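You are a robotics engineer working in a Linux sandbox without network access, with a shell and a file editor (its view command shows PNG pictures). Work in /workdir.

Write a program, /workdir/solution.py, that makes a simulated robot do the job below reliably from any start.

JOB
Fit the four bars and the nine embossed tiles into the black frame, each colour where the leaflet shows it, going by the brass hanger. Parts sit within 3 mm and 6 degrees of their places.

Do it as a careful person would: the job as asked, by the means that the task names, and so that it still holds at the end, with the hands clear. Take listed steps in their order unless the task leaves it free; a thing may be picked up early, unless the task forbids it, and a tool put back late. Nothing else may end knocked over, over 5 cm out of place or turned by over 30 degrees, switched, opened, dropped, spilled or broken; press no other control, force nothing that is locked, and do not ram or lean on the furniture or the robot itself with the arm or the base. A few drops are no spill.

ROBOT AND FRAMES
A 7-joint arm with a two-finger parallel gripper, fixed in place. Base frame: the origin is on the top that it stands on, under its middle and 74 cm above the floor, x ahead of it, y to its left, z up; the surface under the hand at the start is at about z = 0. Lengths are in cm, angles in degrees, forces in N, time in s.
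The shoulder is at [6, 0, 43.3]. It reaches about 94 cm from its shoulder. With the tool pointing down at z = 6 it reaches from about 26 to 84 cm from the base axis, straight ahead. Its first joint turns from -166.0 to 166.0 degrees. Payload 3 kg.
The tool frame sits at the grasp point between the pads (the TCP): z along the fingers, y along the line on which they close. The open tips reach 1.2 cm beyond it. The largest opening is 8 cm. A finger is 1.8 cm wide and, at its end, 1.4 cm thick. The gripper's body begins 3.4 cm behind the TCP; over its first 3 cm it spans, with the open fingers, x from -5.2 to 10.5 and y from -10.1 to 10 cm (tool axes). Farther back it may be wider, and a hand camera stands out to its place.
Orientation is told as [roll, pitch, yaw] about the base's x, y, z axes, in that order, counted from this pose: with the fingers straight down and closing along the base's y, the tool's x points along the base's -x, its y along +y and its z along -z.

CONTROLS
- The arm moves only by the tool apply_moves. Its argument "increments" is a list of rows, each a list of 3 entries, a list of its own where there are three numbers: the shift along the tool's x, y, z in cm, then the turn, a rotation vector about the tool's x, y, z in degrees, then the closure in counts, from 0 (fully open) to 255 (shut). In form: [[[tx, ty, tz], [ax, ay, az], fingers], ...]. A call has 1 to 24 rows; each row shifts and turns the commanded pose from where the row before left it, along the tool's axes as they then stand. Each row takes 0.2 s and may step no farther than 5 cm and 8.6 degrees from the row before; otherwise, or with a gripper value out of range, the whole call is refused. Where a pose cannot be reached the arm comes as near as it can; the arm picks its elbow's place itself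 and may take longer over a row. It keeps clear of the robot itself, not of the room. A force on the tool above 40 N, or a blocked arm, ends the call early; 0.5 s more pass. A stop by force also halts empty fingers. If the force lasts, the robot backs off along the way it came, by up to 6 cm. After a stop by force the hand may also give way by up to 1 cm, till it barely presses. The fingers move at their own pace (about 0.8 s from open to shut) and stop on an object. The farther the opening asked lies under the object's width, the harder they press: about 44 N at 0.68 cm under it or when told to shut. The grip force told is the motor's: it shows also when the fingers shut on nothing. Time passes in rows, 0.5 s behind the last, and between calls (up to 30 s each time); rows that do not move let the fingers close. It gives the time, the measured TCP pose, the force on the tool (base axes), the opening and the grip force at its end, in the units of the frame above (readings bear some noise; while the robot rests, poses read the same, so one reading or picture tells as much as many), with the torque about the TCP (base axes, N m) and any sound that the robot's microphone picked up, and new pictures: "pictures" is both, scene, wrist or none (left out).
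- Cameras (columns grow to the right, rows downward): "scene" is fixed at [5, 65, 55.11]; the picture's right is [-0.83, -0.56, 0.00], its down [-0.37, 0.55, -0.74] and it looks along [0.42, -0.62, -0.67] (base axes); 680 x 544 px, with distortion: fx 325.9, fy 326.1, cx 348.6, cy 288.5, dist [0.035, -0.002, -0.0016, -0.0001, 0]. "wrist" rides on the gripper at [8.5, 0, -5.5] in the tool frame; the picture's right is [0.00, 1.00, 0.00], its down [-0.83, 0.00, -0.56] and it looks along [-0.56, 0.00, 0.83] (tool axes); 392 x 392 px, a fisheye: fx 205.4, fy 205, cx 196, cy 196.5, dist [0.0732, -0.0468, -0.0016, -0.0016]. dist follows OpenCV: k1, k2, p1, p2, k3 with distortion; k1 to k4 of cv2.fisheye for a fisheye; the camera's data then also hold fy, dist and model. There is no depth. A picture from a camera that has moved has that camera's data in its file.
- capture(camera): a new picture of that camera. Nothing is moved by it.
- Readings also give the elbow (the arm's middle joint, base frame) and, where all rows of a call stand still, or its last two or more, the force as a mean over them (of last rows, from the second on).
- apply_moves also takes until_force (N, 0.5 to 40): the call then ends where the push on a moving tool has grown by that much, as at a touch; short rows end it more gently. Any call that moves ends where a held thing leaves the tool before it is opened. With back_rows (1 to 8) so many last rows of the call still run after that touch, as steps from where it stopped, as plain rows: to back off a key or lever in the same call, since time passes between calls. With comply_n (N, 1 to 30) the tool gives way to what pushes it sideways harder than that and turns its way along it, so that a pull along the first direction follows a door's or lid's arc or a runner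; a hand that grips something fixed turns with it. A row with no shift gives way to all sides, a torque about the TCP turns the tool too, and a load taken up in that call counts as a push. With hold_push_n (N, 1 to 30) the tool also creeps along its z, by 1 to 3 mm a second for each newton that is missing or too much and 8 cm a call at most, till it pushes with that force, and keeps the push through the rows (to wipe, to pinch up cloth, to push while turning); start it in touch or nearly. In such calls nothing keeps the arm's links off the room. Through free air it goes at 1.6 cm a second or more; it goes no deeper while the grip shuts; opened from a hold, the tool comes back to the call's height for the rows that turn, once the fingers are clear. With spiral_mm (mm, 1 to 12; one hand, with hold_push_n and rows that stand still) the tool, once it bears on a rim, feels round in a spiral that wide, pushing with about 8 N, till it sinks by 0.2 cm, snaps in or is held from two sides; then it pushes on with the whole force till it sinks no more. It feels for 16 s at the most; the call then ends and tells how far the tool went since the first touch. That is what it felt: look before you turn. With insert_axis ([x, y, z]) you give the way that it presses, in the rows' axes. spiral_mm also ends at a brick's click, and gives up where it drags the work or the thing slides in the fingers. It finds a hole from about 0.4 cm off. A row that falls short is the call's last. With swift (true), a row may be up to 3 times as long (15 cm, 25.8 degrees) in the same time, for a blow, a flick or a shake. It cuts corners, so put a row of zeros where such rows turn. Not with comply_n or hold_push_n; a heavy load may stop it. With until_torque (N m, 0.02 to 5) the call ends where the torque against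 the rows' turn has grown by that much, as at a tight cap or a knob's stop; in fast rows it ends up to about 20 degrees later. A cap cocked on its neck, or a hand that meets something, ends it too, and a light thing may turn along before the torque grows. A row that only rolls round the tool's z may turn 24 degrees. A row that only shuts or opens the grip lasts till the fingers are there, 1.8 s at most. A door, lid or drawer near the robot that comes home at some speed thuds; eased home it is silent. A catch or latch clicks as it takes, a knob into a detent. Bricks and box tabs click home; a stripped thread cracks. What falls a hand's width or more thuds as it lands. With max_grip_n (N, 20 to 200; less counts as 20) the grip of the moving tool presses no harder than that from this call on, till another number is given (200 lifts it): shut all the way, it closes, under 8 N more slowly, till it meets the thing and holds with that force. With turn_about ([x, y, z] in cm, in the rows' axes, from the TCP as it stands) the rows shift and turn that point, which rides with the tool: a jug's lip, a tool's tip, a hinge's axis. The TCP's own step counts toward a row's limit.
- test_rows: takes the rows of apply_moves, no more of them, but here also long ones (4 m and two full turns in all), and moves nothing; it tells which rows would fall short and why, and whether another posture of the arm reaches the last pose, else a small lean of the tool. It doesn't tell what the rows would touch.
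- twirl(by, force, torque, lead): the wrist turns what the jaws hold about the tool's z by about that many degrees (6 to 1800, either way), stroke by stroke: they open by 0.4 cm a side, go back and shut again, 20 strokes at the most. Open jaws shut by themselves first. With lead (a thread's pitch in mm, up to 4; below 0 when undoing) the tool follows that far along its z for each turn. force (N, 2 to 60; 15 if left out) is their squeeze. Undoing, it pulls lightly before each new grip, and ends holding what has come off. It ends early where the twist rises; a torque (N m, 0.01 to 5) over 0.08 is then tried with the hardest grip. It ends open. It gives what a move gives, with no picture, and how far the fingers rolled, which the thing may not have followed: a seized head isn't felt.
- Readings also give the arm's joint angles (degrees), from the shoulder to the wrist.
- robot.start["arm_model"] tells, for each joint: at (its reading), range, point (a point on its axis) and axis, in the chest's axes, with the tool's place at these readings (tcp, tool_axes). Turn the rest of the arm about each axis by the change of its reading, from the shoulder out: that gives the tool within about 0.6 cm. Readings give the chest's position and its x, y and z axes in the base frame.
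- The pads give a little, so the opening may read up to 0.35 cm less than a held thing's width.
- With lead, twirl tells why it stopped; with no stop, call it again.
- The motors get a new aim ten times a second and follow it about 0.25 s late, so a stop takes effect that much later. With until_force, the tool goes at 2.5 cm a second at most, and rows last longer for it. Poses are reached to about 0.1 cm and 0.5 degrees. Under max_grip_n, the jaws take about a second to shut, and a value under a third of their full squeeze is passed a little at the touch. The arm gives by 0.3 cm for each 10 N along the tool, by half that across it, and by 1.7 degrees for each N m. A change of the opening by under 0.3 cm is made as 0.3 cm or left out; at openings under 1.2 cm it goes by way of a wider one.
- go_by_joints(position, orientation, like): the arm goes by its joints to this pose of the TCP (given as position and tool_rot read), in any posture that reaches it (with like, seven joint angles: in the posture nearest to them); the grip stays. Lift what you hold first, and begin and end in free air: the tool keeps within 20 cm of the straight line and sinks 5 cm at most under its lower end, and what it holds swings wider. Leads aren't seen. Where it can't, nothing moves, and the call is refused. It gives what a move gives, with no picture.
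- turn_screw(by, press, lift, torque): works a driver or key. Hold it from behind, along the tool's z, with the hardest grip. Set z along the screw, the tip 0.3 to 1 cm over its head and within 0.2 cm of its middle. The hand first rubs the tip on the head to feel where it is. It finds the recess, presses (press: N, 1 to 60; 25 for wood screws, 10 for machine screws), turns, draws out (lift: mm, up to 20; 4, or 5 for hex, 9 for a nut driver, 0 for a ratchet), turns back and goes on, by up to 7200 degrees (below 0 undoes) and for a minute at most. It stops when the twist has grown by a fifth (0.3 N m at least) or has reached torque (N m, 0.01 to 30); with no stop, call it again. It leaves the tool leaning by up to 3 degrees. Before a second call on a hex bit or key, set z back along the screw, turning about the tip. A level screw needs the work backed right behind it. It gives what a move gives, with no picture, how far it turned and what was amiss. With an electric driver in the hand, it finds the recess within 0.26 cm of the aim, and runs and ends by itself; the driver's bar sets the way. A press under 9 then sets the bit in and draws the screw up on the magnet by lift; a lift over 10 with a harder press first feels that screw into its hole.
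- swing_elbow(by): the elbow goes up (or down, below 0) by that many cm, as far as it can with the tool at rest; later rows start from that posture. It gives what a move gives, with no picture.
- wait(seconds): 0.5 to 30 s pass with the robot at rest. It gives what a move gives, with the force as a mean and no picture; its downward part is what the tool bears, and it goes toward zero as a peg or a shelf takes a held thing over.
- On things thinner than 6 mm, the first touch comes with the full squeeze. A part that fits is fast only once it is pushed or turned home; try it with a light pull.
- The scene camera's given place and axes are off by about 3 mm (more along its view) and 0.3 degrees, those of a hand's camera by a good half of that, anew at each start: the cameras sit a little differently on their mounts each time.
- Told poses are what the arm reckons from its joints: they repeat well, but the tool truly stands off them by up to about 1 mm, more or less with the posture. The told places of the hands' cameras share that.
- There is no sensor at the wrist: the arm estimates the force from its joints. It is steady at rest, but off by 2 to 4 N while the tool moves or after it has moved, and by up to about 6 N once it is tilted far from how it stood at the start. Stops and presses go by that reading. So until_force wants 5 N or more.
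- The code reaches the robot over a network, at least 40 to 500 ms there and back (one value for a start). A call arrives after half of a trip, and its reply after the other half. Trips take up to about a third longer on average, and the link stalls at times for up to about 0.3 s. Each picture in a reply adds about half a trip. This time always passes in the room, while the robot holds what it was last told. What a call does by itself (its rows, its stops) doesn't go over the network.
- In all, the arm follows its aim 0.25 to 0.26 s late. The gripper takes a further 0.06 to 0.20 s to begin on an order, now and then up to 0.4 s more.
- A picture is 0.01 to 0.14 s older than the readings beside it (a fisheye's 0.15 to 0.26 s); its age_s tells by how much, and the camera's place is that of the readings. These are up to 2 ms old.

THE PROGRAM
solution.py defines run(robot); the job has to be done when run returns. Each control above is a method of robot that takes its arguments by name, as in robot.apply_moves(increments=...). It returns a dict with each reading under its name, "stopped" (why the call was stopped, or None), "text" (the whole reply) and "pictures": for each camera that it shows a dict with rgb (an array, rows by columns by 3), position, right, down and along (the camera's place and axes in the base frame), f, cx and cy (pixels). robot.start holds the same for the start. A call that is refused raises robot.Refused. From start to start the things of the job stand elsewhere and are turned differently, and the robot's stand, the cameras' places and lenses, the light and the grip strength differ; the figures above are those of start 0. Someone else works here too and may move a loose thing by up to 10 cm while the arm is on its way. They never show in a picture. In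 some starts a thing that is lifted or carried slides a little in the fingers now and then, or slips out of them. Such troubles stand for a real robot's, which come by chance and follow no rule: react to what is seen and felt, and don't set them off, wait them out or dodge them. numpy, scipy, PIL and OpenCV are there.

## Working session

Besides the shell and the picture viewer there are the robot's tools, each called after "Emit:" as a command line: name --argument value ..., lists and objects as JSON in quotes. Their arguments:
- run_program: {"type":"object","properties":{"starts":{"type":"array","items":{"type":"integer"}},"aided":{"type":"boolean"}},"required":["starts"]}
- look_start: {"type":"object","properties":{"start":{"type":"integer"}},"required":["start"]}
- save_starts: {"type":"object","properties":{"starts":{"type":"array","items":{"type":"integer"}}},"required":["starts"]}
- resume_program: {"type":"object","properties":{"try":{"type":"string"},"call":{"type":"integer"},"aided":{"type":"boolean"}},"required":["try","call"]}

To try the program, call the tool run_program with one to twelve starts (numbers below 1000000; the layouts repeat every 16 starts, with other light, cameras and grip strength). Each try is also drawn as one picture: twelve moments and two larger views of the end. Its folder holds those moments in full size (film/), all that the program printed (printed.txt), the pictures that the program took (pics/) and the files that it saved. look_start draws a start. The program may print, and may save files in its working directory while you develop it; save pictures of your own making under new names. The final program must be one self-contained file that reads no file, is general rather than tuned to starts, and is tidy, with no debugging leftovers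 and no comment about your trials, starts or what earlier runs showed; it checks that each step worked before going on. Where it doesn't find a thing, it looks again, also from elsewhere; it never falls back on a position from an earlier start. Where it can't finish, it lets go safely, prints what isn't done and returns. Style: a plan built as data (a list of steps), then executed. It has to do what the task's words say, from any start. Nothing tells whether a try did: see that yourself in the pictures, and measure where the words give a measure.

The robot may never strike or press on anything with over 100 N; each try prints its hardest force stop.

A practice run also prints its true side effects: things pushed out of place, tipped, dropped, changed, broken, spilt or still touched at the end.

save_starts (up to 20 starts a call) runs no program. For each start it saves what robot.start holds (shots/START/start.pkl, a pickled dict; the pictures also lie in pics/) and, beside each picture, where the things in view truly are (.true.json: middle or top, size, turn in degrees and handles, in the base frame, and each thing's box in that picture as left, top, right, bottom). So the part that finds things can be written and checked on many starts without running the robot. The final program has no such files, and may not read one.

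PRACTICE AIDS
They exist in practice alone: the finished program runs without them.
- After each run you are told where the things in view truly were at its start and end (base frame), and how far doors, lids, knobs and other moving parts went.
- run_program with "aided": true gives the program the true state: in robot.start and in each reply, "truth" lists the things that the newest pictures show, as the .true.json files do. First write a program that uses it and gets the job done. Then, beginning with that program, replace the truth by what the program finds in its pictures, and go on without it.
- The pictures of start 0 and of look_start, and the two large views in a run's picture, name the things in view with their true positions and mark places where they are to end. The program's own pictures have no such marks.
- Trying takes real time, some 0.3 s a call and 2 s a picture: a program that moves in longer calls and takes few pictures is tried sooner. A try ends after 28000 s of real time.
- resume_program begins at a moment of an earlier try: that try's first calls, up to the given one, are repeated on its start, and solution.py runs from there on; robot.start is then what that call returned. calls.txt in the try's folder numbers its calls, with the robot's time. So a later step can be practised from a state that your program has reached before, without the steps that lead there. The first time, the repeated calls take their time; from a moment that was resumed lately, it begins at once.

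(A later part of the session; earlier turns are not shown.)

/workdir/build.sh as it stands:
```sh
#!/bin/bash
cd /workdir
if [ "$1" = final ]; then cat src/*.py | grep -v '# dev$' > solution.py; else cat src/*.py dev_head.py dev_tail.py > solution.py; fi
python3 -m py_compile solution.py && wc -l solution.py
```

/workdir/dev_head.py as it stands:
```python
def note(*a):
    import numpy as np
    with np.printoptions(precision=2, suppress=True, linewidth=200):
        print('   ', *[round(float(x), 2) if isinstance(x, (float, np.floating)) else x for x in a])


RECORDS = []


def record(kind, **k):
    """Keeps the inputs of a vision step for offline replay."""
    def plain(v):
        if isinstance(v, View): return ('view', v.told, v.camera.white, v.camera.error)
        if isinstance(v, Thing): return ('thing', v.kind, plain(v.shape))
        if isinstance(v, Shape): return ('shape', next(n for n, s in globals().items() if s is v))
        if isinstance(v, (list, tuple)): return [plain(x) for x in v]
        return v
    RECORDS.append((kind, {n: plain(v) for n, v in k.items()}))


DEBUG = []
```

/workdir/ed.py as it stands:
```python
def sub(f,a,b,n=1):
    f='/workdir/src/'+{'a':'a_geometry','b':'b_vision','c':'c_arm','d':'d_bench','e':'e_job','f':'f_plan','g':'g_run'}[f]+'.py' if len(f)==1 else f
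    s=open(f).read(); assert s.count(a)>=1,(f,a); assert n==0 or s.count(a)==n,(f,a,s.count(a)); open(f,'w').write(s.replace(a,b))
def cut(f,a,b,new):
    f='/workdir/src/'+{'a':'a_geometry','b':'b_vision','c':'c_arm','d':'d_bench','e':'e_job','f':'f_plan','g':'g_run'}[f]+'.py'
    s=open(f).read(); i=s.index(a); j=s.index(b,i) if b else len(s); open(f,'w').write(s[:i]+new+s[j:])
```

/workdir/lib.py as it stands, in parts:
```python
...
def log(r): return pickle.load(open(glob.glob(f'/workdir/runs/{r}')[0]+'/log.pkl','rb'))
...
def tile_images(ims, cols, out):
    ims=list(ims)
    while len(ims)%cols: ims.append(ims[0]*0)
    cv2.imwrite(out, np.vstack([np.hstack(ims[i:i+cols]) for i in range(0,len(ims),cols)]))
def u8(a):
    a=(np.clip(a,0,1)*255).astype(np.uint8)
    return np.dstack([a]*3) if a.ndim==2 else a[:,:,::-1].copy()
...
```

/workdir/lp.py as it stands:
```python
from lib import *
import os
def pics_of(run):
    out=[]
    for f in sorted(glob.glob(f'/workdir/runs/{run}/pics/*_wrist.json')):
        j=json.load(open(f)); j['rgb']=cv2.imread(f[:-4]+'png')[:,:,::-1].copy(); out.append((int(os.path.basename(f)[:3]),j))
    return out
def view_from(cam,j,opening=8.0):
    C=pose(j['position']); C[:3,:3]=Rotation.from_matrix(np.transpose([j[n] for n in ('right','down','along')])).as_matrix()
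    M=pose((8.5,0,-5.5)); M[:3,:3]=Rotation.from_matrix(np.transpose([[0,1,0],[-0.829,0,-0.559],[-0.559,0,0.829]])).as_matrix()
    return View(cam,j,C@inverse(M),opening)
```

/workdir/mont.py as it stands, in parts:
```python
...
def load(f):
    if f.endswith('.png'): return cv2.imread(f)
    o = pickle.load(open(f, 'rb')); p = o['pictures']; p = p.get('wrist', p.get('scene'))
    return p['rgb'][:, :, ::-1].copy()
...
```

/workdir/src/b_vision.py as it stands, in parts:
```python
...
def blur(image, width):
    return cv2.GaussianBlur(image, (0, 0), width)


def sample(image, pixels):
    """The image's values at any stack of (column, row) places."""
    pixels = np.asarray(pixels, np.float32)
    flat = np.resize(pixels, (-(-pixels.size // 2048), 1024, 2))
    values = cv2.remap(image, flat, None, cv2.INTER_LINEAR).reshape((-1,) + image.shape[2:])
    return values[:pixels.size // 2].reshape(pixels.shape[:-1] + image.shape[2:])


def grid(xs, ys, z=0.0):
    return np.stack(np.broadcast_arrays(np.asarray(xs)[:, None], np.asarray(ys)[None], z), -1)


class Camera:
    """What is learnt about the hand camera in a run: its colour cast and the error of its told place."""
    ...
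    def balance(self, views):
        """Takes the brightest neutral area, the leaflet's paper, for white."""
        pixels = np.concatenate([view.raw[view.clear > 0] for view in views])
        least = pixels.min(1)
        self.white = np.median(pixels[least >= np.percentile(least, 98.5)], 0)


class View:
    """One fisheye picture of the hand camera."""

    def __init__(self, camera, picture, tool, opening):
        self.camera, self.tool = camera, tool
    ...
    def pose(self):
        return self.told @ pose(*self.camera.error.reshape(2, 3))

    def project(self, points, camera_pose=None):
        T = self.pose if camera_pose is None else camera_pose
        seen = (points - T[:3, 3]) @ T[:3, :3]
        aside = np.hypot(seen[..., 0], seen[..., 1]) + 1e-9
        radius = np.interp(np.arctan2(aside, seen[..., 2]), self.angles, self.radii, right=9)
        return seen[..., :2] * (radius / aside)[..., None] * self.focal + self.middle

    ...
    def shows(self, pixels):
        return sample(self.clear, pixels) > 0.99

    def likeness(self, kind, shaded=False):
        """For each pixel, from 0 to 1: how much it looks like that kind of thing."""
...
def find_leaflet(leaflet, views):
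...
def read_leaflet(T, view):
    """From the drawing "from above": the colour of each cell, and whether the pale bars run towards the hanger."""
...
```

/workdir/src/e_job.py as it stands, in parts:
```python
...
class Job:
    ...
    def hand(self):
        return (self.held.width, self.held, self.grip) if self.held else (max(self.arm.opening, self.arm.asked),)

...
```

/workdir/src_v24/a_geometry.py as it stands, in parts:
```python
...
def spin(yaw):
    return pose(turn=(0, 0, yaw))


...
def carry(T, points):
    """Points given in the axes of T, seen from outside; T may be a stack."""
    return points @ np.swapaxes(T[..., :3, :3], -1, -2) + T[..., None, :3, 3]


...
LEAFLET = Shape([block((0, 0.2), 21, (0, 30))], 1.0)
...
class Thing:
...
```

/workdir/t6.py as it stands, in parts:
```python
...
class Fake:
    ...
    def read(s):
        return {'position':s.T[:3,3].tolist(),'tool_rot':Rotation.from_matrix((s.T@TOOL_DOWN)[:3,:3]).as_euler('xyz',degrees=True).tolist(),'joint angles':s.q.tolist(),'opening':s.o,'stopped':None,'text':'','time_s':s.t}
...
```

View /workdir/m.png

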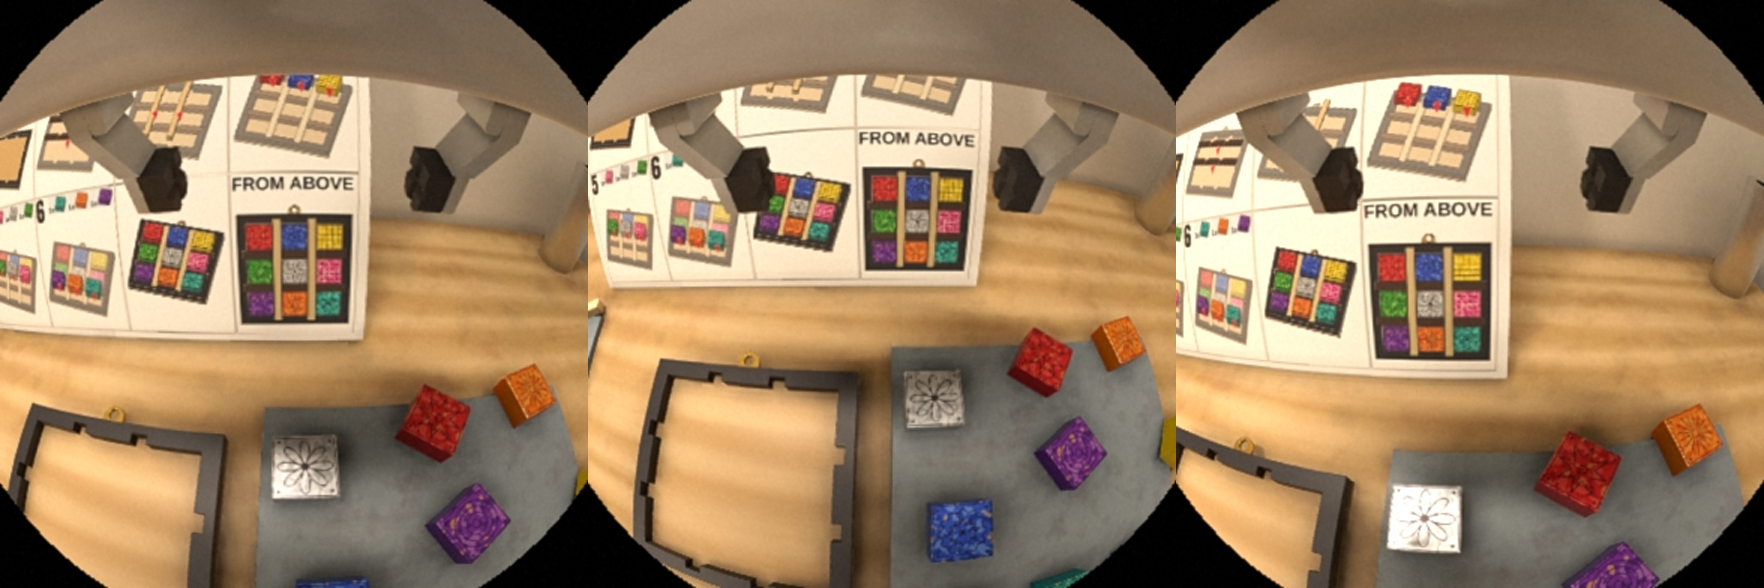

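```bash
cd /workdir && cat > t52.py <<'E'
from lp import *
P=pics_of(sys.argv[1]); cam=Camera()
ov=[view_from(cam,j) for n,j in P[1:5]]; cam.balance(ov); print('white',cam.white)
T=find_leaflet(Thing('paper',LEAFLET),ov)
ims=[]
for n,j in P[9:12]:
    v=view_from(cam,j); print(n, read_leaflet(T,v) is not None)
    scale = 0.506
    span = np.linspace(-8.2, 8.2, 21)
    sides = np.concatenate([carry(spin(90 * side), grid([8.2, 9.6], span)) for side in range(4)], 1)
    corner = grid(np.arange(4, 9, 0.1), np.arange(-18, -12, 0.1)).reshape(-1, 3)
    drawings = T @ pose(turn=(0, -90, 0)) @ pose(corner)
    wall, paper = [sample(v.likeness("black"), v.project(carry(drawings, scale * line))).mean(1) for line in sides]
    k=np.argmax(wall-paper); d=drawings[k]; print(corner[k],wall[k],paper[k])
    S=5; im=cv2.resize(u8(v.raw),None,fx=S,fy=S,interpolation=cv2.INTER_CUBIC)
    angles = np.radians(np.arange(-100, 101, 10)); ring = 0.6 * np.stack([np.cos(angles), np.sin(angles), 0 * angles], -1)
    pts=np.concatenate([(scale*sides).reshape(-1,3), (scale * (ring + grid([9.45], [0, -1.9, 1.9], 0)[0, :, None])).reshape(-1,3)])
    px=v.project(carry(d,pts))
    for p in px:
        x,y=((p+.5)*S).astype(int); im[y-1:y+1,x-1:x+1]=(0,255,0)
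    c=((v.project(d[None,:3,3])[0])*S).astype(int); ims.append(im[c[1]-280:c[1]+280,c[0]-280:c[0]+280][::-1,::-1])
tile_images(ims,3,'m.png')
E
python3 t52.py 035_start96
```

```text
white [1.   1.   0.93]
    leaflet [47.91 19.64  0.65 -0.8  29.84  2.66] 0.95
    hanger [ 0.34 -0.   -0.    0.01]
    cells [1.   0.99 1.   1.   0.06 0.56 0.14 1.   0.93] 0.48 0.07
21 False
[  6. -15.   0.] 0.9257627 0.0031560028
    hanger [ 0.34 -0.   -0.    0.  ]
    cells [1.   0.99 1.   1.   0.07 0.53 0.12 1.   0.89] 0.48 0.07
24 False
[  6. -15.   0.] 0.91919845 0.002322798
    hanger [0.43 0.   0.01 0.  ]
    cells [1.   0.99 1.   1.   0.09 0.59 0.19 1.   0.92] 0.56 0.07
26 False
[  6.  -15.1   0. ] 0.8924136 0.0011906391
```

View /workdir/m.png

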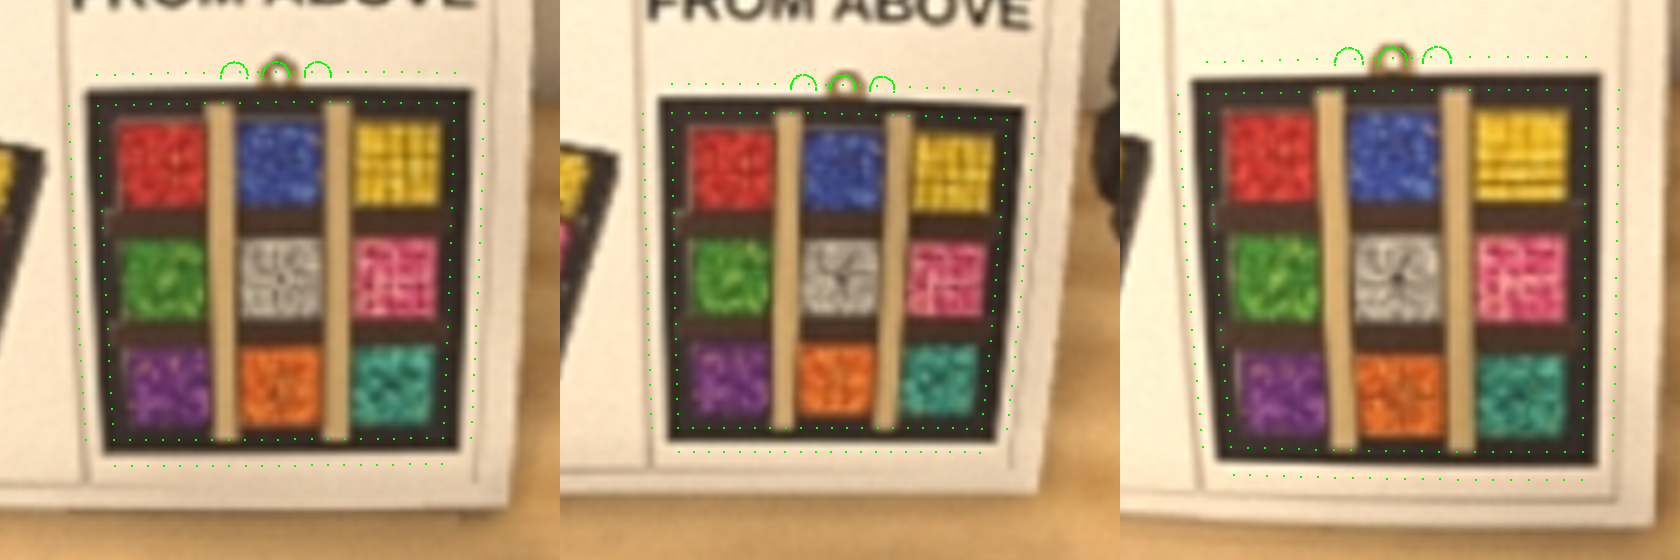

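```bash
cd /workdir && ls shots | wc -l && cat > t53.py <<'E'
from lp import *
seen={}
for r in sorted(glob.glob('runs/*')):
    s=int(r.split('start')[1]); n=int(r[5:8])
    if n>=12 and len(glob.glob(r+'/pics/*_wrist.png'))>12 and 'survey' in open(r+'/solution.py').read(): seen[s]=r[5:]
pickle.dump(seen,open('seen.pkl','wb'))
rows=[]
for s,r in sorted(seen.items()):
    fs=sorted(glob.glob(f'runs/{r}/pics/*_wrist.json'))[1:5]; cam=Camera(); ov=[]
    for f in fs:
        j=json.load(open(f)); j['rgb']=cv2.imread(f[:-4]+'png')[:,:,::-1].copy(); ov.append(view_from(cam,j))
    px=np.concatenate([v.raw[v.clear>0] for v in ov]); least=px.min(1)
    top=px[least>=np.percentile(least,98.5)]; w=np.median(top,0)
    un=px[px.max(1)<0.96]; l=un.min(1); u=np.median(un[l>=np.percentile(l,98.5)],0)
    rows.append((s,w,(px.max(1)>0.985).mean(),u))
for s,w,c,u in sorted(rows,key=lambda r:-r[2])[:22]: print(s,w,round(c,3),u,'|',w/w[1],u/u[1])
print(len(rows)); W=np.array([r[1] for r in rows]); print(W.min(0),W.max(0))
E
OMP_NUM_THREADS=1 python3 t53.py
```

```text
16
96 [1.   1.   0.93] 0.134 [0.8  0.78 0.71] | [1.   1.   0.93] [1.02 1.   0.9 ]
52 [1.   0.95 0.83] 0.017 [0.93 0.85 0.74] | [1.05 1.   0.87] [1.09 1.   0.87]
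43 [0.98 0.91 0.84] 0.015 [0.91 0.85 0.8 ] | [1.08 1.   0.93] [1.07 1.   0.94]
58 [0.99 0.9  0.8 ] 0.012 [0.93 0.85 0.75] | [1.1  1.   0.89] [1.1  1.   0.89]
40 [0.98 0.89 0.8 ] 0.009 [0.92 0.84 0.75] | [1.11 1.   0.9 ] [1.1  1.   0.89]
84 [0.97 0.96 0.93] 0.007 [0.95 0.94 0.9 ] | [1.01 1.   0.96] [1.01 1.   0.96]
28 [0.91 0.88 0.85] 0.004 [0.91 0.88 0.85] | [1.03 1.   0.96] [1.03 1.   0.96]
7 [0.94 0.85 0.74] 0.003 [0.94 0.85 0.74] | [1.11 1.   0.87] [1.11 1.   0.87]
5 [0.96 0.88 0.76] 0.002 [0.92 0.84 0.73] | [1.1  1.   0.87] [1.1  1.   0.87]
39 [0.89 0.84 0.78] 0.002 [0.89 0.83 0.78] | [1.07 1.   0.94] [1.07 1.   0.93]
68 [0.95 0.86 0.78] 0.002 [0.94 0.85 0.77] | [1.1 1.  0.9] [1.1 1.  0.9]
46 [0.95 0.91 0.83] 0.002 [0.93 0.9  0.82] | [1.04 1.   0.91] [1.04 1.   0.92]
98 [0.9  0.82 0.74] 0.002 [0.9  0.82 0.73] | [1.1 1.  0.9] [1.11 1.   0.9 ]
21 [0.82 0.76 0.67] 0.002 [0.82 0.75 0.66] | [1.08 1.   0.88] [1.08 1.   0.88]
22 [0.88 0.76 0.66] 0.002 [0.88 0.76 0.66] | [1.15 1.   0.87] [1.15 1.   0.87]
0 [0.89 0.82 0.73] 0.001 [0.89 0.82 0.72] | [1.09 1.   0.88] [1.09 1.   0.88]
70 [0.8  0.73 0.65] 0.001 [0.79 0.73 0.65] | [1.1 1.  0.9] [1.09 1.   0.9 ]
83 [0.95 0.85 0.74] 0.001 [0.94 0.85 0.73] | [1.11 1.   0.86] [1.11 1.   0.86]
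69 [0.9  0.82 0.74] 0.001 [0.9  0.82 0.73] | [1.1 1.  0.9] [1.1 1.  0.9]
71 [0.77 0.69 0.62] 0.001 [0.77 0.69 0.62] | [1.11 1.   0.89] [1.11 1.   0.89]
86 [0.76 0.66 0.58] 0.001 [0.76 0.66 0.58] | [1.14 1.   0.88] [1.15 1.   0.88]
85 [0.69 0.64 0.58] 0.001 [0.69 0.64 0.58] | [1.08 1.   0.91] [1.07 1.   0.9 ]
82
[0.64 0.58 0.51] [1.   1.   0.93]
```

```bash
cd /workdir && python3 - <<'E'
from lp import *
P=pics_of('035_start96')
Q=pics_of('034_start80')
ims=[j['rgb'][::-1,::-1,::-1] for n,j in P[0:5]]+[j['rgb'][::-1,::-1,::-1] for n,j in Q[0:5]]
tile_images([cv2.resize(i,None,fx=.8,fy=.8) for i in ims],5,'m.png')
E
```

```text
(no output)
```

View /workdir/m.png

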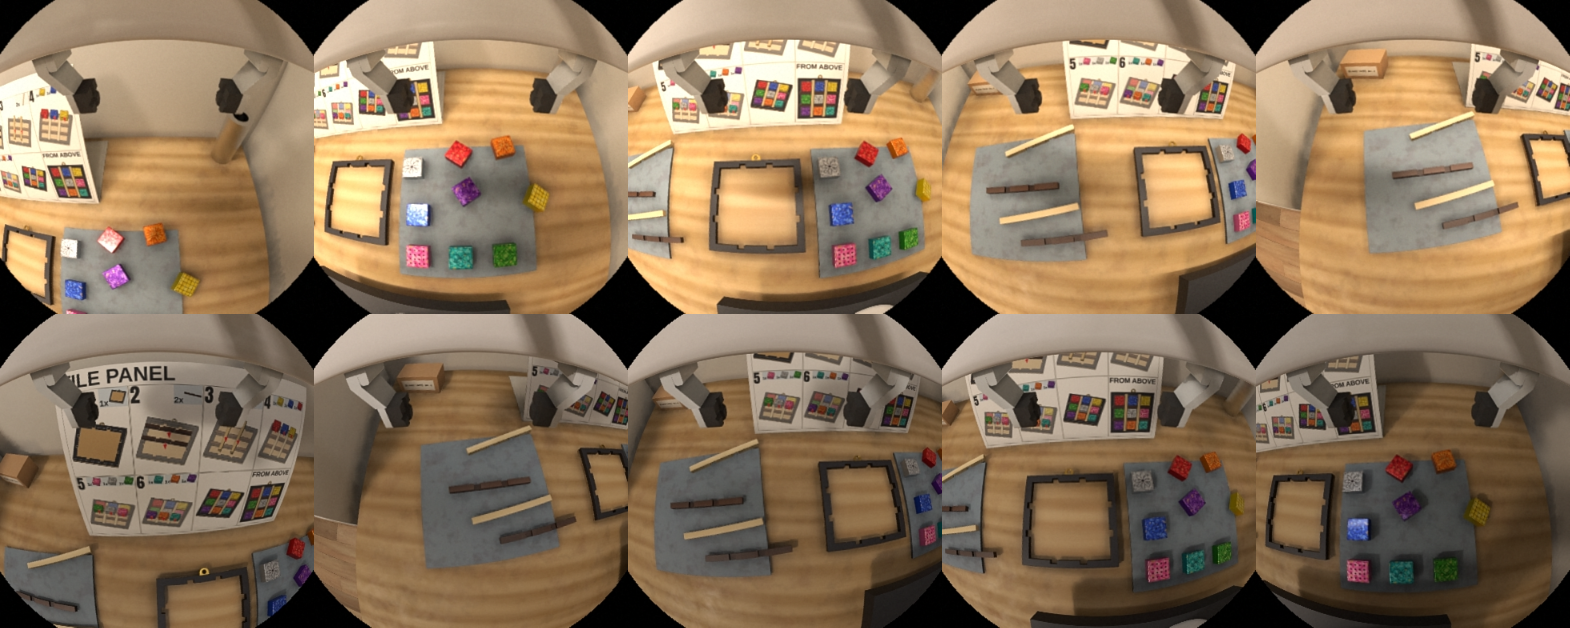

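Emit:
save_starts --starts '[200,201,202,203,204,205,206,207,208,209,210,211,212,213,214,215,216,217,218,219]'

```text
shots/200: start.pkl, pics/000_scene.true.json, pics/000_wrist.true.json
shots/201: start.pkl, pics/000_scene.true.json, pics/000_wrist.true.json
shots/202: start.pkl, pics/000_scene.true.json, pics/000_wrist.true.json
shots/203: start.pkl, pics/000_scene.true.json, pics/000_wrist.true.json
shots/204: start.pkl, pics/000_scene.true.json, pics/000_wrist.true.json
shots/205: start.pkl, pics/000_scene.true.json, pics/000_wrist.true.json
shots/206: start.pkl, pics/000_scene.true.json, pics/000_wrist.true.json
shots/207: start.pkl, pics/000_scene.true.json, pics/000_wrist.true.json
shots/208: start.pkl, pics/000_scene.true.json, pics/000_wrist.true.json
shots/209: start.pkl, pics/000_scene.true.json, pics/000_wrist.true.json
shots/210: start.pkl, pics/000_scene.true.json, pics/000_wrist.true.json
shots/211: start.pkl, pics/000_scene.true.json, pics/000_wrist.true.json
shots/212: start.pkl, pics/000_scene.true.json, pics/000_wrist.true.json
shots/213: start.pkl, pics/000_scene.true.json, pics/000_wrist.true.json
shots/214: start.pkl, pics/000_scene.true.json, pics/000_wrist.true.json
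shots/215: start.pkl, pics/000_scene.true.json, pics/000_wrist.true.json
shots/216: start.pkl, pics/000_scene.true.json, pics/000_wrist.true.json
shots/217: start.pkl, pics/000_scene.true.json, pics/000_wrist.true.json
shots/218: start.pkl, pics/000_scene.true.json, pics/000_wrist.true.json
shots/219: start.pkl, pics/000_scene.true.json, pics/000_wrist.true.json
```

Emit:
save_starts --starts '[220,221,222,223,224,225,226,227,228,229,230,231,232,233,234,235,236,237,238,239]'

```text
shots/220: start.pkl, pics/000_scene.true.json, pics/000_wrist.true.json
shots/221: start.pkl, pics/000_scene.true.json, pics/000_wrist.true.json
shots/222: start.pkl, pics/000_scene.true.json, pics/000_wrist.true.json
shots/223: start.pkl, pics/000_scene.true.json, pics/000_wrist.true.json
shots/224: start.pkl, pics/000_scene.true.json, pics/000_wrist.true.json
shots/225: start.pkl, pics/000_scene.true.json, pics/000_wrist.true.json
shots/226: start.pkl, pics/000_scene.true.json, pics/000_wrist.true.json
shots/227: start.pkl, pics/000_scene.true.json, pics/000_wrist.true.json
shots/228: start.pkl, pics/000_scene.true.json, pics/000_wrist.true.json
shots/229: start.pkl, pics/000_scene.true.json, pics/000_wrist.true.json
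shots/230: start.pkl, pics/000_scene.true.json, pics/000_wrist.true.json
shots/231: start.pkl, pics/000_scene.true.json, pics/000_wrist.true.json
shots/232: start.pkl, pics/000_scene.true.json, pics/000_wrist.true.json
shots/233: start.pkl, pics/000_scene.true.json, pics/000_wrist.true.json
shots/234: start.pkl, pics/000_scene.true.json, pics/000_wrist.true.json
shots/235: start.pkl, pics/000_scene.true.json, pics/000_wrist.true.json
shots/236: start.pkl, pics/000_scene.true.json, pics/000_wrist.true.json
shots/237: start.pkl, pics/000_scene.true.json, pics/000_wrist.true.json
shots/238: start.pkl, pics/000_scene.true.json, pics/000_wrist.true.json
shots/239: start.pkl, pics/000_scene.true.json, pics/000_wrist.true.json
```

Emit:
save_starts --starts '[240,241,242,243,244,245,246,247,248,249,250,251,252,253,254,255,256,257,258,259]'

```text
shots/240: start.pkl, pics/000_scene.true.json, pics/000_wrist.true.json
shots/241: start.pkl, pics/000_scene.true.json, pics/000_wrist.true.json
shots/242: start.pkl, pics/000_scene.true.json, pics/000_wrist.true.json
shots/243: start.pkl, pics/000_scene.true.json, pics/000_wrist.true.json
shots/244: start.pkl, pics/000_scene.true.json, pics/000_wrist.true.json
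shots/245: start.pkl, pics/000_scene.true.json, pics/000_wrist.true.json
shots/246: start.pkl, pics/000_scene.true.json, pics/000_wrist.true.json
shots/247: start.pkl, pics/000_scene.true.json, pics/000_wrist.true.json
shots/248: start.pkl, pics/000_scene.true.json, pics/000_wrist.true.json
shots/249: start.pkl, pics/000_scene.true.json, pics/000_wrist.true.json
shots/250: start.pkl, pics/000_scene.true.json, pics/000_wrist.true.json
shots/251: start.pkl, pics/000_scene.true.json, pics/000_wrist.true.json
shots/252: start.pkl, pics/000_scene.true.json, pics/000_wrist.true.json
shots/253: start.pkl, pics/000_scene.true.json, pics/000_wrist.true.json
shots/254: start.pkl, pics/000_scene.true.json, pics/000_wrist.true.json
shots/255: start.pkl, pics/000_scene.true.json, pics/000_wrist.true.json
shots/256: start.pkl, pics/000_scene.true.json, pics/000_wrist.true.json
shots/257: start.pkl, pics/000_scene.true.json, pics/000_wrist.true.json
shots/258: start.pkl, pics/000_scene.true.json, pics/000_wrist.true.json
shots/259: start.pkl, pics/000_scene.true.json, pics/000_wrist.true.json
```

Emit:
save_starts --starts '[260,261,262,263,264,265,266,267,268,269,270,271,272,273,274,275,276,277,278,279]'

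```text
shots/260: start.pkl, pics/000_scene.true.json, pics/000_wrist.true.json
shots/261: start.pkl, pics/000_scene.true.json, pics/000_wrist.true.json
shots/262: start.pkl, pics/000_scene.true.json, pics/000_wrist.true.json
shots/263: start.pkl, pics/000_scene.true.json, pics/000_wrist.true.json
shots/264: start.pkl, pics/000_scene.true.json, pics/000_wrist.true.json
shots/265: start.pkl, pics/000_scene.true.json, pics/000_wrist.true.json
shots/266: start.pkl, pics/000_scene.true.json, pics/000_wrist.true.json
shots/267: start.pkl, pics/000_scene.true.json, pics/000_wrist.true.json
shots/268: start.pkl, pics/000_scene.true.json, pics/000_wrist.true.json
shots/269: start.pkl, pics/000_scene.true.json, pics/000_wrist.true.json
shots/270: start.pkl, pics/000_scene.true.json, pics/000_wrist.true.json
shots/271: start.pkl, pics/000_scene.true.json, pics/000_wrist.true.json
shots/272: start.pkl, pics/000_scene.true.json, pics/000_wrist.true.json
shots/273: start.pkl, pics/000_scene.true.json, pics/000_wrist.true.json
shots/274: start.pkl, pics/000_scene.true.json, pics/000_wrist.true.json
shots/275: start.pkl, pics/000_scene.true.json, pics/000_wrist.true.json
shots/276: start.pkl, pics/000_scene.true.json, pics/000_wrist.true.json
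shots/277: start.pkl, pics/000_scene.true.json, pics/000_wrist.true.json
shots/278: start.pkl, pics/000_scene.true.json, pics/000_wrist.true.json
shots/279: start.pkl, pics/000_scene.true.json, pics/000_wrist.true.json
```

Emit:
save_starts --starts '[280,281,282,283,284,285,286,287,288,289,290,291,292,293,294,295,296,297,298,299]'

```text
shots/280: start.pkl, pics/000_scene.true.json, pics/000_wrist.true.json
shots/281: start.pkl, pics/000_scene.true.json, pics/000_wrist.true.json
shots/282: start.pkl, pics/000_scene.true.json, pics/000_wrist.true.json
shots/283: start.pkl, pics/000_scene.true.json, pics/000_wrist.true.json
shots/284: start.pkl, pics/000_scene.true.json, pics/000_wrist.true.json
shots/285: start.pkl, pics/000_scene.true.json, pics/000_wrist.true.json
shots/286: start.pkl, pics/000_scene.true.json, pics/000_wrist.true.json
shots/287: start.pkl, pics/000_scene.true.json, pics/000_wrist.true.json
shots/288: start.pkl, pics/000_scene.true.json, pics/000_wrist.true.json
shots/289: start.pkl, pics/000_scene.true.json, pics/000_wrist.true.json
shots/290: start.pkl, pics/000_scene.true.json, pics/000_wrist.true.json
shots/291: start.pkl, pics/000_scene.true.json, pics/000_wrist.true.json
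shots/292: start.pkl, pics/000_scene.true.json, pics/000_wrist.true.json
shots/293: start.pkl, pics/000_scene.true.json, pics/000_wrist.true.json
shots/294: start.pkl, pics/000_scene.true.json, pics/000_wrist.true.json
shots/295: start.pkl, pics/000_scene.true.json, pics/000_wrist.true.json
shots/296: start.pkl, pics/000_scene.true.json, pics/000_wrist.true.json
shots/297: start.pkl, pics/000_scene.true.json, pics/000_wrist.true.json
shots/298: start.pkl, pics/000_scene.true.json, pics/000_wrist.true.json
shots/299: start.pkl, pics/000_scene.true.json, pics/000_wrist.true.json
```

Emit:
save_starts --starts '[300,301,302,303,304,305,306,307,308,309,310,311,312,313,314,315,316,317,318,319]'

```text
shots/300: start.pkl, pics/000_scene.true.json, pics/000_wrist.true.json
shots/301: start.pkl, pics/000_scene.true.json, pics/000_wrist.true.json
shots/302: start.pkl, pics/000_scene.true.json, pics/000_wrist.true.json
shots/303: start.pkl, pics/000_scene.true.json, pics/000_wrist.true.json
shots/304: start.pkl, pics/000_scene.true.json, pics/000_wrist.true.json
shots/305: start.pkl, pics/000_scene.true.json, pics/000_wrist.true.json
shots/306: start.pkl, pics/000_scene.true.json, pics/000_wrist.true.json
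shots/307: start.pkl, pics/000_scene.true.json, pics/000_wrist.true.json
shots/308: start.pkl, pics/000_scene.true.json, pics/000_wrist.true.json
shots/309: start.pkl, pics/000_scene.true.json, pics/000_wrist.true.json
shots/310: start.pkl, pics/000_scene.true.json, pics/000_wrist.true.json
shots/311: start.pkl, pics/000_scene.true.json, pics/000_wrist.true.json
shots/312: start.pkl, pics/000_scene.true.json, pics/000_wrist.true.json
shots/313: start.pkl, pics/000_scene.true.json, pics/000_wrist.true.json
shots/314: start.pkl, pics/000_scene.true.json, pics/000_wrist.true.json
shots/315: start.pkl, pics/000_scene.true.json, pics/000_wrist.true.json
shots/316: start.pkl, pics/000_scene.true.json, pics/000_wrist.true.json
shots/317: start.pkl, pics/000_scene.true.json, pics/000_wrist.true.json
shots/318: start.pkl, pics/000_scene.true.json, pics/000_wrist.true.json
shots/319: start.pkl, pics/000_scene.true.json, pics/000_wrist.true.json
```

Emit:
save_starts --starts '[320,321,322,323,324,325,326,327,328,329,330,331,332,333,334,335,336,337,338,339]'

```text
shots/320: start.pkl, pics/000_scene.true.json, pics/000_wrist.true.json
shots/321: start.pkl, pics/000_scene.true.json, pics/000_wrist.true.json
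shots/322: start.pkl, pics/000_scene.true.json, pics/000_wrist.true.json
shots/323: start.pkl, pics/000_scene.true.json, pics/000_wrist.true.json
shots/324: start.pkl, pics/000_scene.true.json, pics/000_wrist.true.json
shots/325: start.pkl, pics/000_scene.true.json, pics/000_wrist.true.json
shots/326: start.pkl, pics/000_scene.true.json, pics/000_wrist.true.json
shots/327: start.pkl, pics/000_scene.true.json, pics/000_wrist.true.json
shots/328: start.pkl, pics/000_scene.true.json, pics/000_wrist.true.json
shots/329: start.pkl, pics/000_scene.true.json, pics/000_wrist.true.json
shots/330: start.pkl, pics/000_scene.true.json, pics/000_wrist.true.json
shots/331: start.pkl, pics/000_scene.true.json, pics/000_wrist.true.json
shots/332: start.pkl, pics/000_scene.true.json, pics/000_wrist.true.json
shots/333: start.pkl, pics/000_scene.true.json, pics/000_wrist.true.json
shots/334: start.pkl, pics/000_scene.true.json, pics/000_wrist.true.json
shots/335: start.pkl, pics/000_scene.true.json, pics/000_wrist.true.json
shots/336: start.pkl, pics/000_scene.true.json, pics/000_wrist.true.json
shots/337: start.pkl, pics/000_scene.true.json, pics/000_wrist.true.json
shots/338: start.pkl, pics/000_scene.true.json, pics/000_wrist.true.json
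shots/339: start.pkl, pics/000_scene.true.json, pics/000_wrist.true.json
```

Emit:
save_starts --starts '[340,341,342,343,344,345,346,347,348,349,350,351,352,353,354,355,356,357,358,359]'

```text
shots/340: start.pkl, pics/000_scene.true.json, pics/000_wrist.true.json
shots/341: start.pkl, pics/000_scene.true.json, pics/000_wrist.true.json
shots/342: start.pkl, pics/000_scene.true.json, pics/000_wrist.true.json
shots/343: start.pkl, pics/000_scene.true.json, pics/000_wrist.true.json
shots/344: start.pkl, pics/000_scene.true.json, pics/000_wrist.true.json
shots/345: start.pkl, pics/000_scene.true.json, pics/000_wrist.true.json
shots/346: start.pkl, pics/000_scene.true.json, pics/000_wrist.true.json
shots/347: start.pkl, pics/000_scene.true.json, pics/000_wrist.true.json
shots/348: start.pkl, pics/000_scene.true.json, pics/000_wrist.true.json
shots/349: start.pkl, pics/000_scene.true.json, pics/000_wrist.true.json
shots/350: start.pkl, pics/000_scene.true.json, pics/000_wrist.true.json
shots/351: start.pkl, pics/000_scene.true.json, pics/000_wrist.true.json
shots/352: start.pkl, pics/000_scene.true.json, pics/000_wrist.true.json
shots/353: start.pkl, pics/000_scene.true.json, pics/000_wrist.true.json
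shots/354: start.pkl, pics/000_scene.true.json, pics/000_wrist.true.json
shots/355: start.pkl, pics/000_scene.true.json, pics/000_wrist.true.json
shots/356: start.pkl, pics/000_scene.true.json, pics/000_wrist.true.json
shots/357: start.pkl, pics/000_scene.true.json, pics/000_wrist.true.json
shots/358: start.pkl, pics/000_scene.true.json, pics/000_wrist.true.json
shots/359: start.pkl, pics/000_scene.true.json, pics/000_wrist.true.json
```

```bash
cd /workdir && cat > t54.py <<'E'
from lp import *
seen=pickle.load(open('seen.pkl','rb'))
def stats(f):
    j=json.load(open(f)); j['rgb']=cv2.imread(f[:-4]+'png')[:,:,::-1].copy(); v=view_from(Camera(),j)
    raw=v.raw; hand=np.median(raw[345:375,120:270].reshape(-1,3),0)
    pts=grid(np.arange(28,46,.5),np.arange(-25,70,.5)); px=v.project(pts); ok=v.shows(px); c=sample(blur(raw,1),px)[ok]
    warm=np.log(c[:,0]+.02)-np.log(c[:,2]+.02); wood=np.median(c[warm>np.percentile(warm,65)],0)
    g=raw[345:375,120:270].mean(-1); grain=(g-blur(g,2)).std()
    g=raw.mean(-1); m=v.clear>0; e1=np.abs(cv2.Laplacian(blur(g,.7),-1))[m]; e2=np.abs(cv2.Laplacian(blur(g,2),-1))[m]
    return dict(wood=wood[1],hand=hand[1],rg=hand[0]/hand[1],bg=hand[2]/hand[1],grain=grain*100,sharp=np.percentile(e1,99)/np.percentile(e2,99),clip=(raw.max(-1)[m]>.985).mean())
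A={s:stats(f'runs/{r}/pics/000_wrist.json') for s,r in seen.items() if os.path.exists(f'runs/{r}/pics/000_wrist.json')}
B={int(f.split('/')[1]):stats(f) for f in glob.glob('shots/???/pics/000_wrist.json')}
pickle.dump((A,B),open('light.pkl','wb'))
for k in A[96]:
    a=sorted(A,key=lambda s:A[s][k]); b=sorted(B,key=lambda s:B[s][k])
    f=lambda D,l:' '.join(f'{s}:{D[s][k]:.2f}' for s in l)
    print(k,'run',f(A,a[:2]),'..',f(A,a[-3:]),'| new',f(B,b[:4]),'..',f(B,b[-6:]))
E
OMP_NUM_THREADS=1 python3 t54.py
```

```text
wood run 85:0.29 34:0.29 .. 83:0.56 84:0.59 93:0.59 | new 295:0.26 338:0.27 232:0.29 266:0.30 .. 276:0.56 237:0.57 277:0.57 229:0.61 317:0.62 315:0.69
hand run 68:0.35 89:0.39 .. 74:0.69 46:0.71 40:0.73 | new 208:0.35 274:0.36 212:0.36 225:0.36 .. 276:0.63 298:0.64 229:0.64 238:0.65 275:0.69 316:0.76
rg run 60:1.03 8:1.03 .. 83:1.19 10:1.20 61:1.21 | new 315:1.03 230:1.04 235:1.06 262:1.06 .. 340:1.19 204:1.19 231:1.20 215:1.21 272:1.22 263:1.22
bg run 83:0.82 96:0.82 .. 39:0.92 28:0.92 49:0.95 | new 290:0.78 272:0.83 213:0.83 277:0.83 .. 315:0.92 325:0.93 300:0.94 230:0.94 288:0.94 308:0.95
grain run 19:0.26 73:0.28 .. 78:3.11 54:3.37 21:4.89 | new 313:0.25 258:0.26 301:0.26 212:0.29 .. 209:2.49 345:2.96 311:3.22 237:3.33 277:6.85 276:12.53
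sharp run 64:2.77 72:2.79 .. 62:5.26 86:5.26 3:5.62 | new 356:2.63 265:2.66 252:2.68 329:2.83 .. 230:5.08 310:5.09 251:5.30 203:5.30 269:5.32 305:5.39
clip run 13:0.00 2:0.00 .. 46:0.04 58:0.05 96:0.10 | new 219:0.00 248:0.00 251:0.00 356:0.00 .. 276:0.01 206:0.02 315:0.02 229:0.03 277:0.05 316:0.13
```

```bash
cd /workdir && python3 - <<'E'
from lp import *
ims=[]
for s in (315,317,229,277,316,276,206,295,338,356,290,263):
    im=cv2.imread(f'shots/{s}/pics/000_wrist.png')[::-1,::-1]; im=cv2.resize(im,None,fx=.7,fy=.7,interpolation=cv2.INTER_AREA); cv2.putText(im,str(s),(3,18),0,.6,(0,255,255),2); ims.append(im)
tile_images(ims,6,'m.png')
E
```

```text
(no output)
```

View /workdir/m.png

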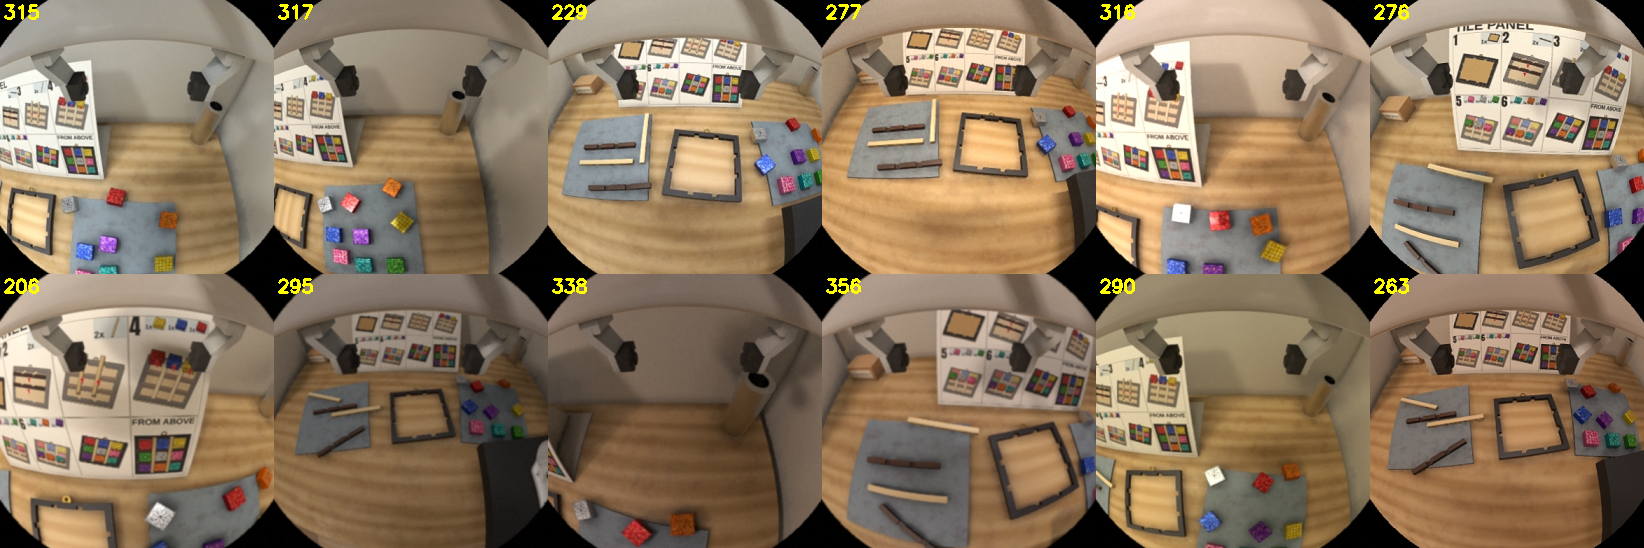

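```bash
cd /workdir && cat > t55.py <<'E'
from lp import *
seen=pickle.load(open('seen.pkl','rb')); rows=[]
for s,r in sorted(seen.items()):
    fs=sorted(glob.glob(f'runs/{r}/pics/*_wrist.json'))[1:5]; cam=Camera(); ov=[]
    for f in fs:
        j=json.load(open(f)); j['rgb']=cv2.imread(f[:-4]+'png')[:,:,::-1].copy(); ov.append(view_from(cam,j))
    px=np.concatenate([v.raw[v.clear>0] for v in ov]); least=px.min(1)
    w=np.median(px[least>=np.percentile(least,98.5)],0)
    hand=np.median(np.concatenate([v.raw[350:380,130:260].reshape(-1,3) for v in ov]),0)
    hp=np.concatenate([v.raw[v.clear==0] for v in ov]); hp=hp[hp.min(1)>0.1]; hand2=np.median(hp,0)
    allm=np.median(px,0)
    # least saturated of the unclipped, bright
    un=px[px.max(1)<0.95]; l=un.min(1); u=np.median(un[l>=np.percentile(l,85)],0)
    rows.append((s,w,hand,hand2,allm,u))
pickle.dump(rows,open('white.pkl','wb'))
ch=lambda c:np.log(c[...,[0,2]]/c[...,1:2])
W=np.array([r[1] for r in rows]); ok=W.max(1)<0.975; S=np.array([r[0] for r in rows])
print('paper',ch(W[ok]).mean(0).round(3).tolist(),ch(W[ok]).std(0).round(3).tolist())
for k,n in ((2,'hand'),(3,'hand2'),(4,'all'),(5,'u85')):
    H=np.array([r[k] for r in rows]); d=ch(W)-ch(H); lv=np.log(W[:,1]/H[:,1])
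    print(n,d[ok].mean(0).round(3).tolist(),d[ok].std(0).round(3).tolist(),np.abs(d[ok]-d[ok].mean(0)).max(0).round(3).tolist(),'level',lv[ok].mean().round(2),lv[ok].std().round(2),'96:',np.exp(ch(H[S==96])+d[ok].mean(0)),lv[S==96])
E
OMP_NUM_THREADS=1 python3 t55.py
```

```text
paper [0.09099999815225601, -0.11400000005960464] [0.03200000151991844, 0.028999999165534973]
hand [-0.017999999225139618, 0.006000000052154064] [0.014000000432133675, 0.014999999664723873] [0.032999999821186066, 0.052000001072883606] level 0.31 0.13 96: [[1.13 0.85]] [0.45]
hand2 [-0.04100000113248825, 0.06199999898672104] [0.014000000432133675, 0.014999999664723873] [0.03400000184774399, 0.035999998450279236] level 0.42 0.09 96: [[1.12 0.85]] [0.49]
all [-0.09700000286102295, 0.19599999487400055] [0.014999999664723873, 0.01600000075995922] [0.032999999821186066, 0.03999999910593033] level 0.58 0.04 96: [[1.14 0.86]] [0.52]
u85 [-0.019999999552965164, 0.019999999552965164] [0.029999999329447746, 0.03999999910593033] [0.10100000351667404, 0.08100000023841858] level 0.31 0.07 96: [[1.03 0.89]] [0.42]
```

```bash
cd /workdir && cat > e_white.py <<'E'
from ed import *
sub('b','''        """Takes the brightest neutral area, the leaflet's paper, for white."""
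        pixels = np.concatenate([view.raw[view.clear > 0] for view in views])
        least = pixels.min(1)
        self.white = np.median(pixels[least >= np.percentile(least, 98.5)], 0)
''','''        """Takes the brightest neutral area, the leaflet's paper, for white.

        Where the paper is overexposed, the hand's white shell at the foot of the pictures tells the tint."""
        pixels = np.concatenate([view.raw[view.clear > 0] for view in views])
        least = pixels.min(1)
        self.white = np.median(pixels[least >= np.percentile(least, 98.5)], 0)
        if self.white.max() > 0.98:
            shell = np.median([view.raw[-40:-10, 130:-130] for view in views], (0, 1, 2))
            self.white = shell * (self.white / shell).max()
''')
E
python3 e_white.py && python3 t52.py 035_start96 && ./build.sh
```

```text
white [1.26 1.1  0.93]
    leaflet [47.91 19.64  0.64 -0.8  29.81  2.66] 0.95
    hanger [ 0.42 -0.    0.    0.01]
    cells [1.   1.   0.98 1.   1.   1.   1.   0.96 1.  ] 0.35 0.04
21 True
[  6.  -15.1   0. ] 0.967165 0.09531311
    hanger [ 0.39  0.   -0.    0.  ]
    cells [1.   1.   0.99 1.   1.   1.   1.   0.93 1.  ] 0.34 0.04
24 True
[  6.  -15.1   0. ] 0.96318275 0.08525595
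    hanger [0.31 0.   0.01 0.  ]
    cells [1.   1.   0.97 1.   0.99 1.   1.   0.9  1.  ] 0.4 0.05
26 True
[  6.1 -15.1   0. ] 0.9648926 0.05800771
1903 solution.py
```

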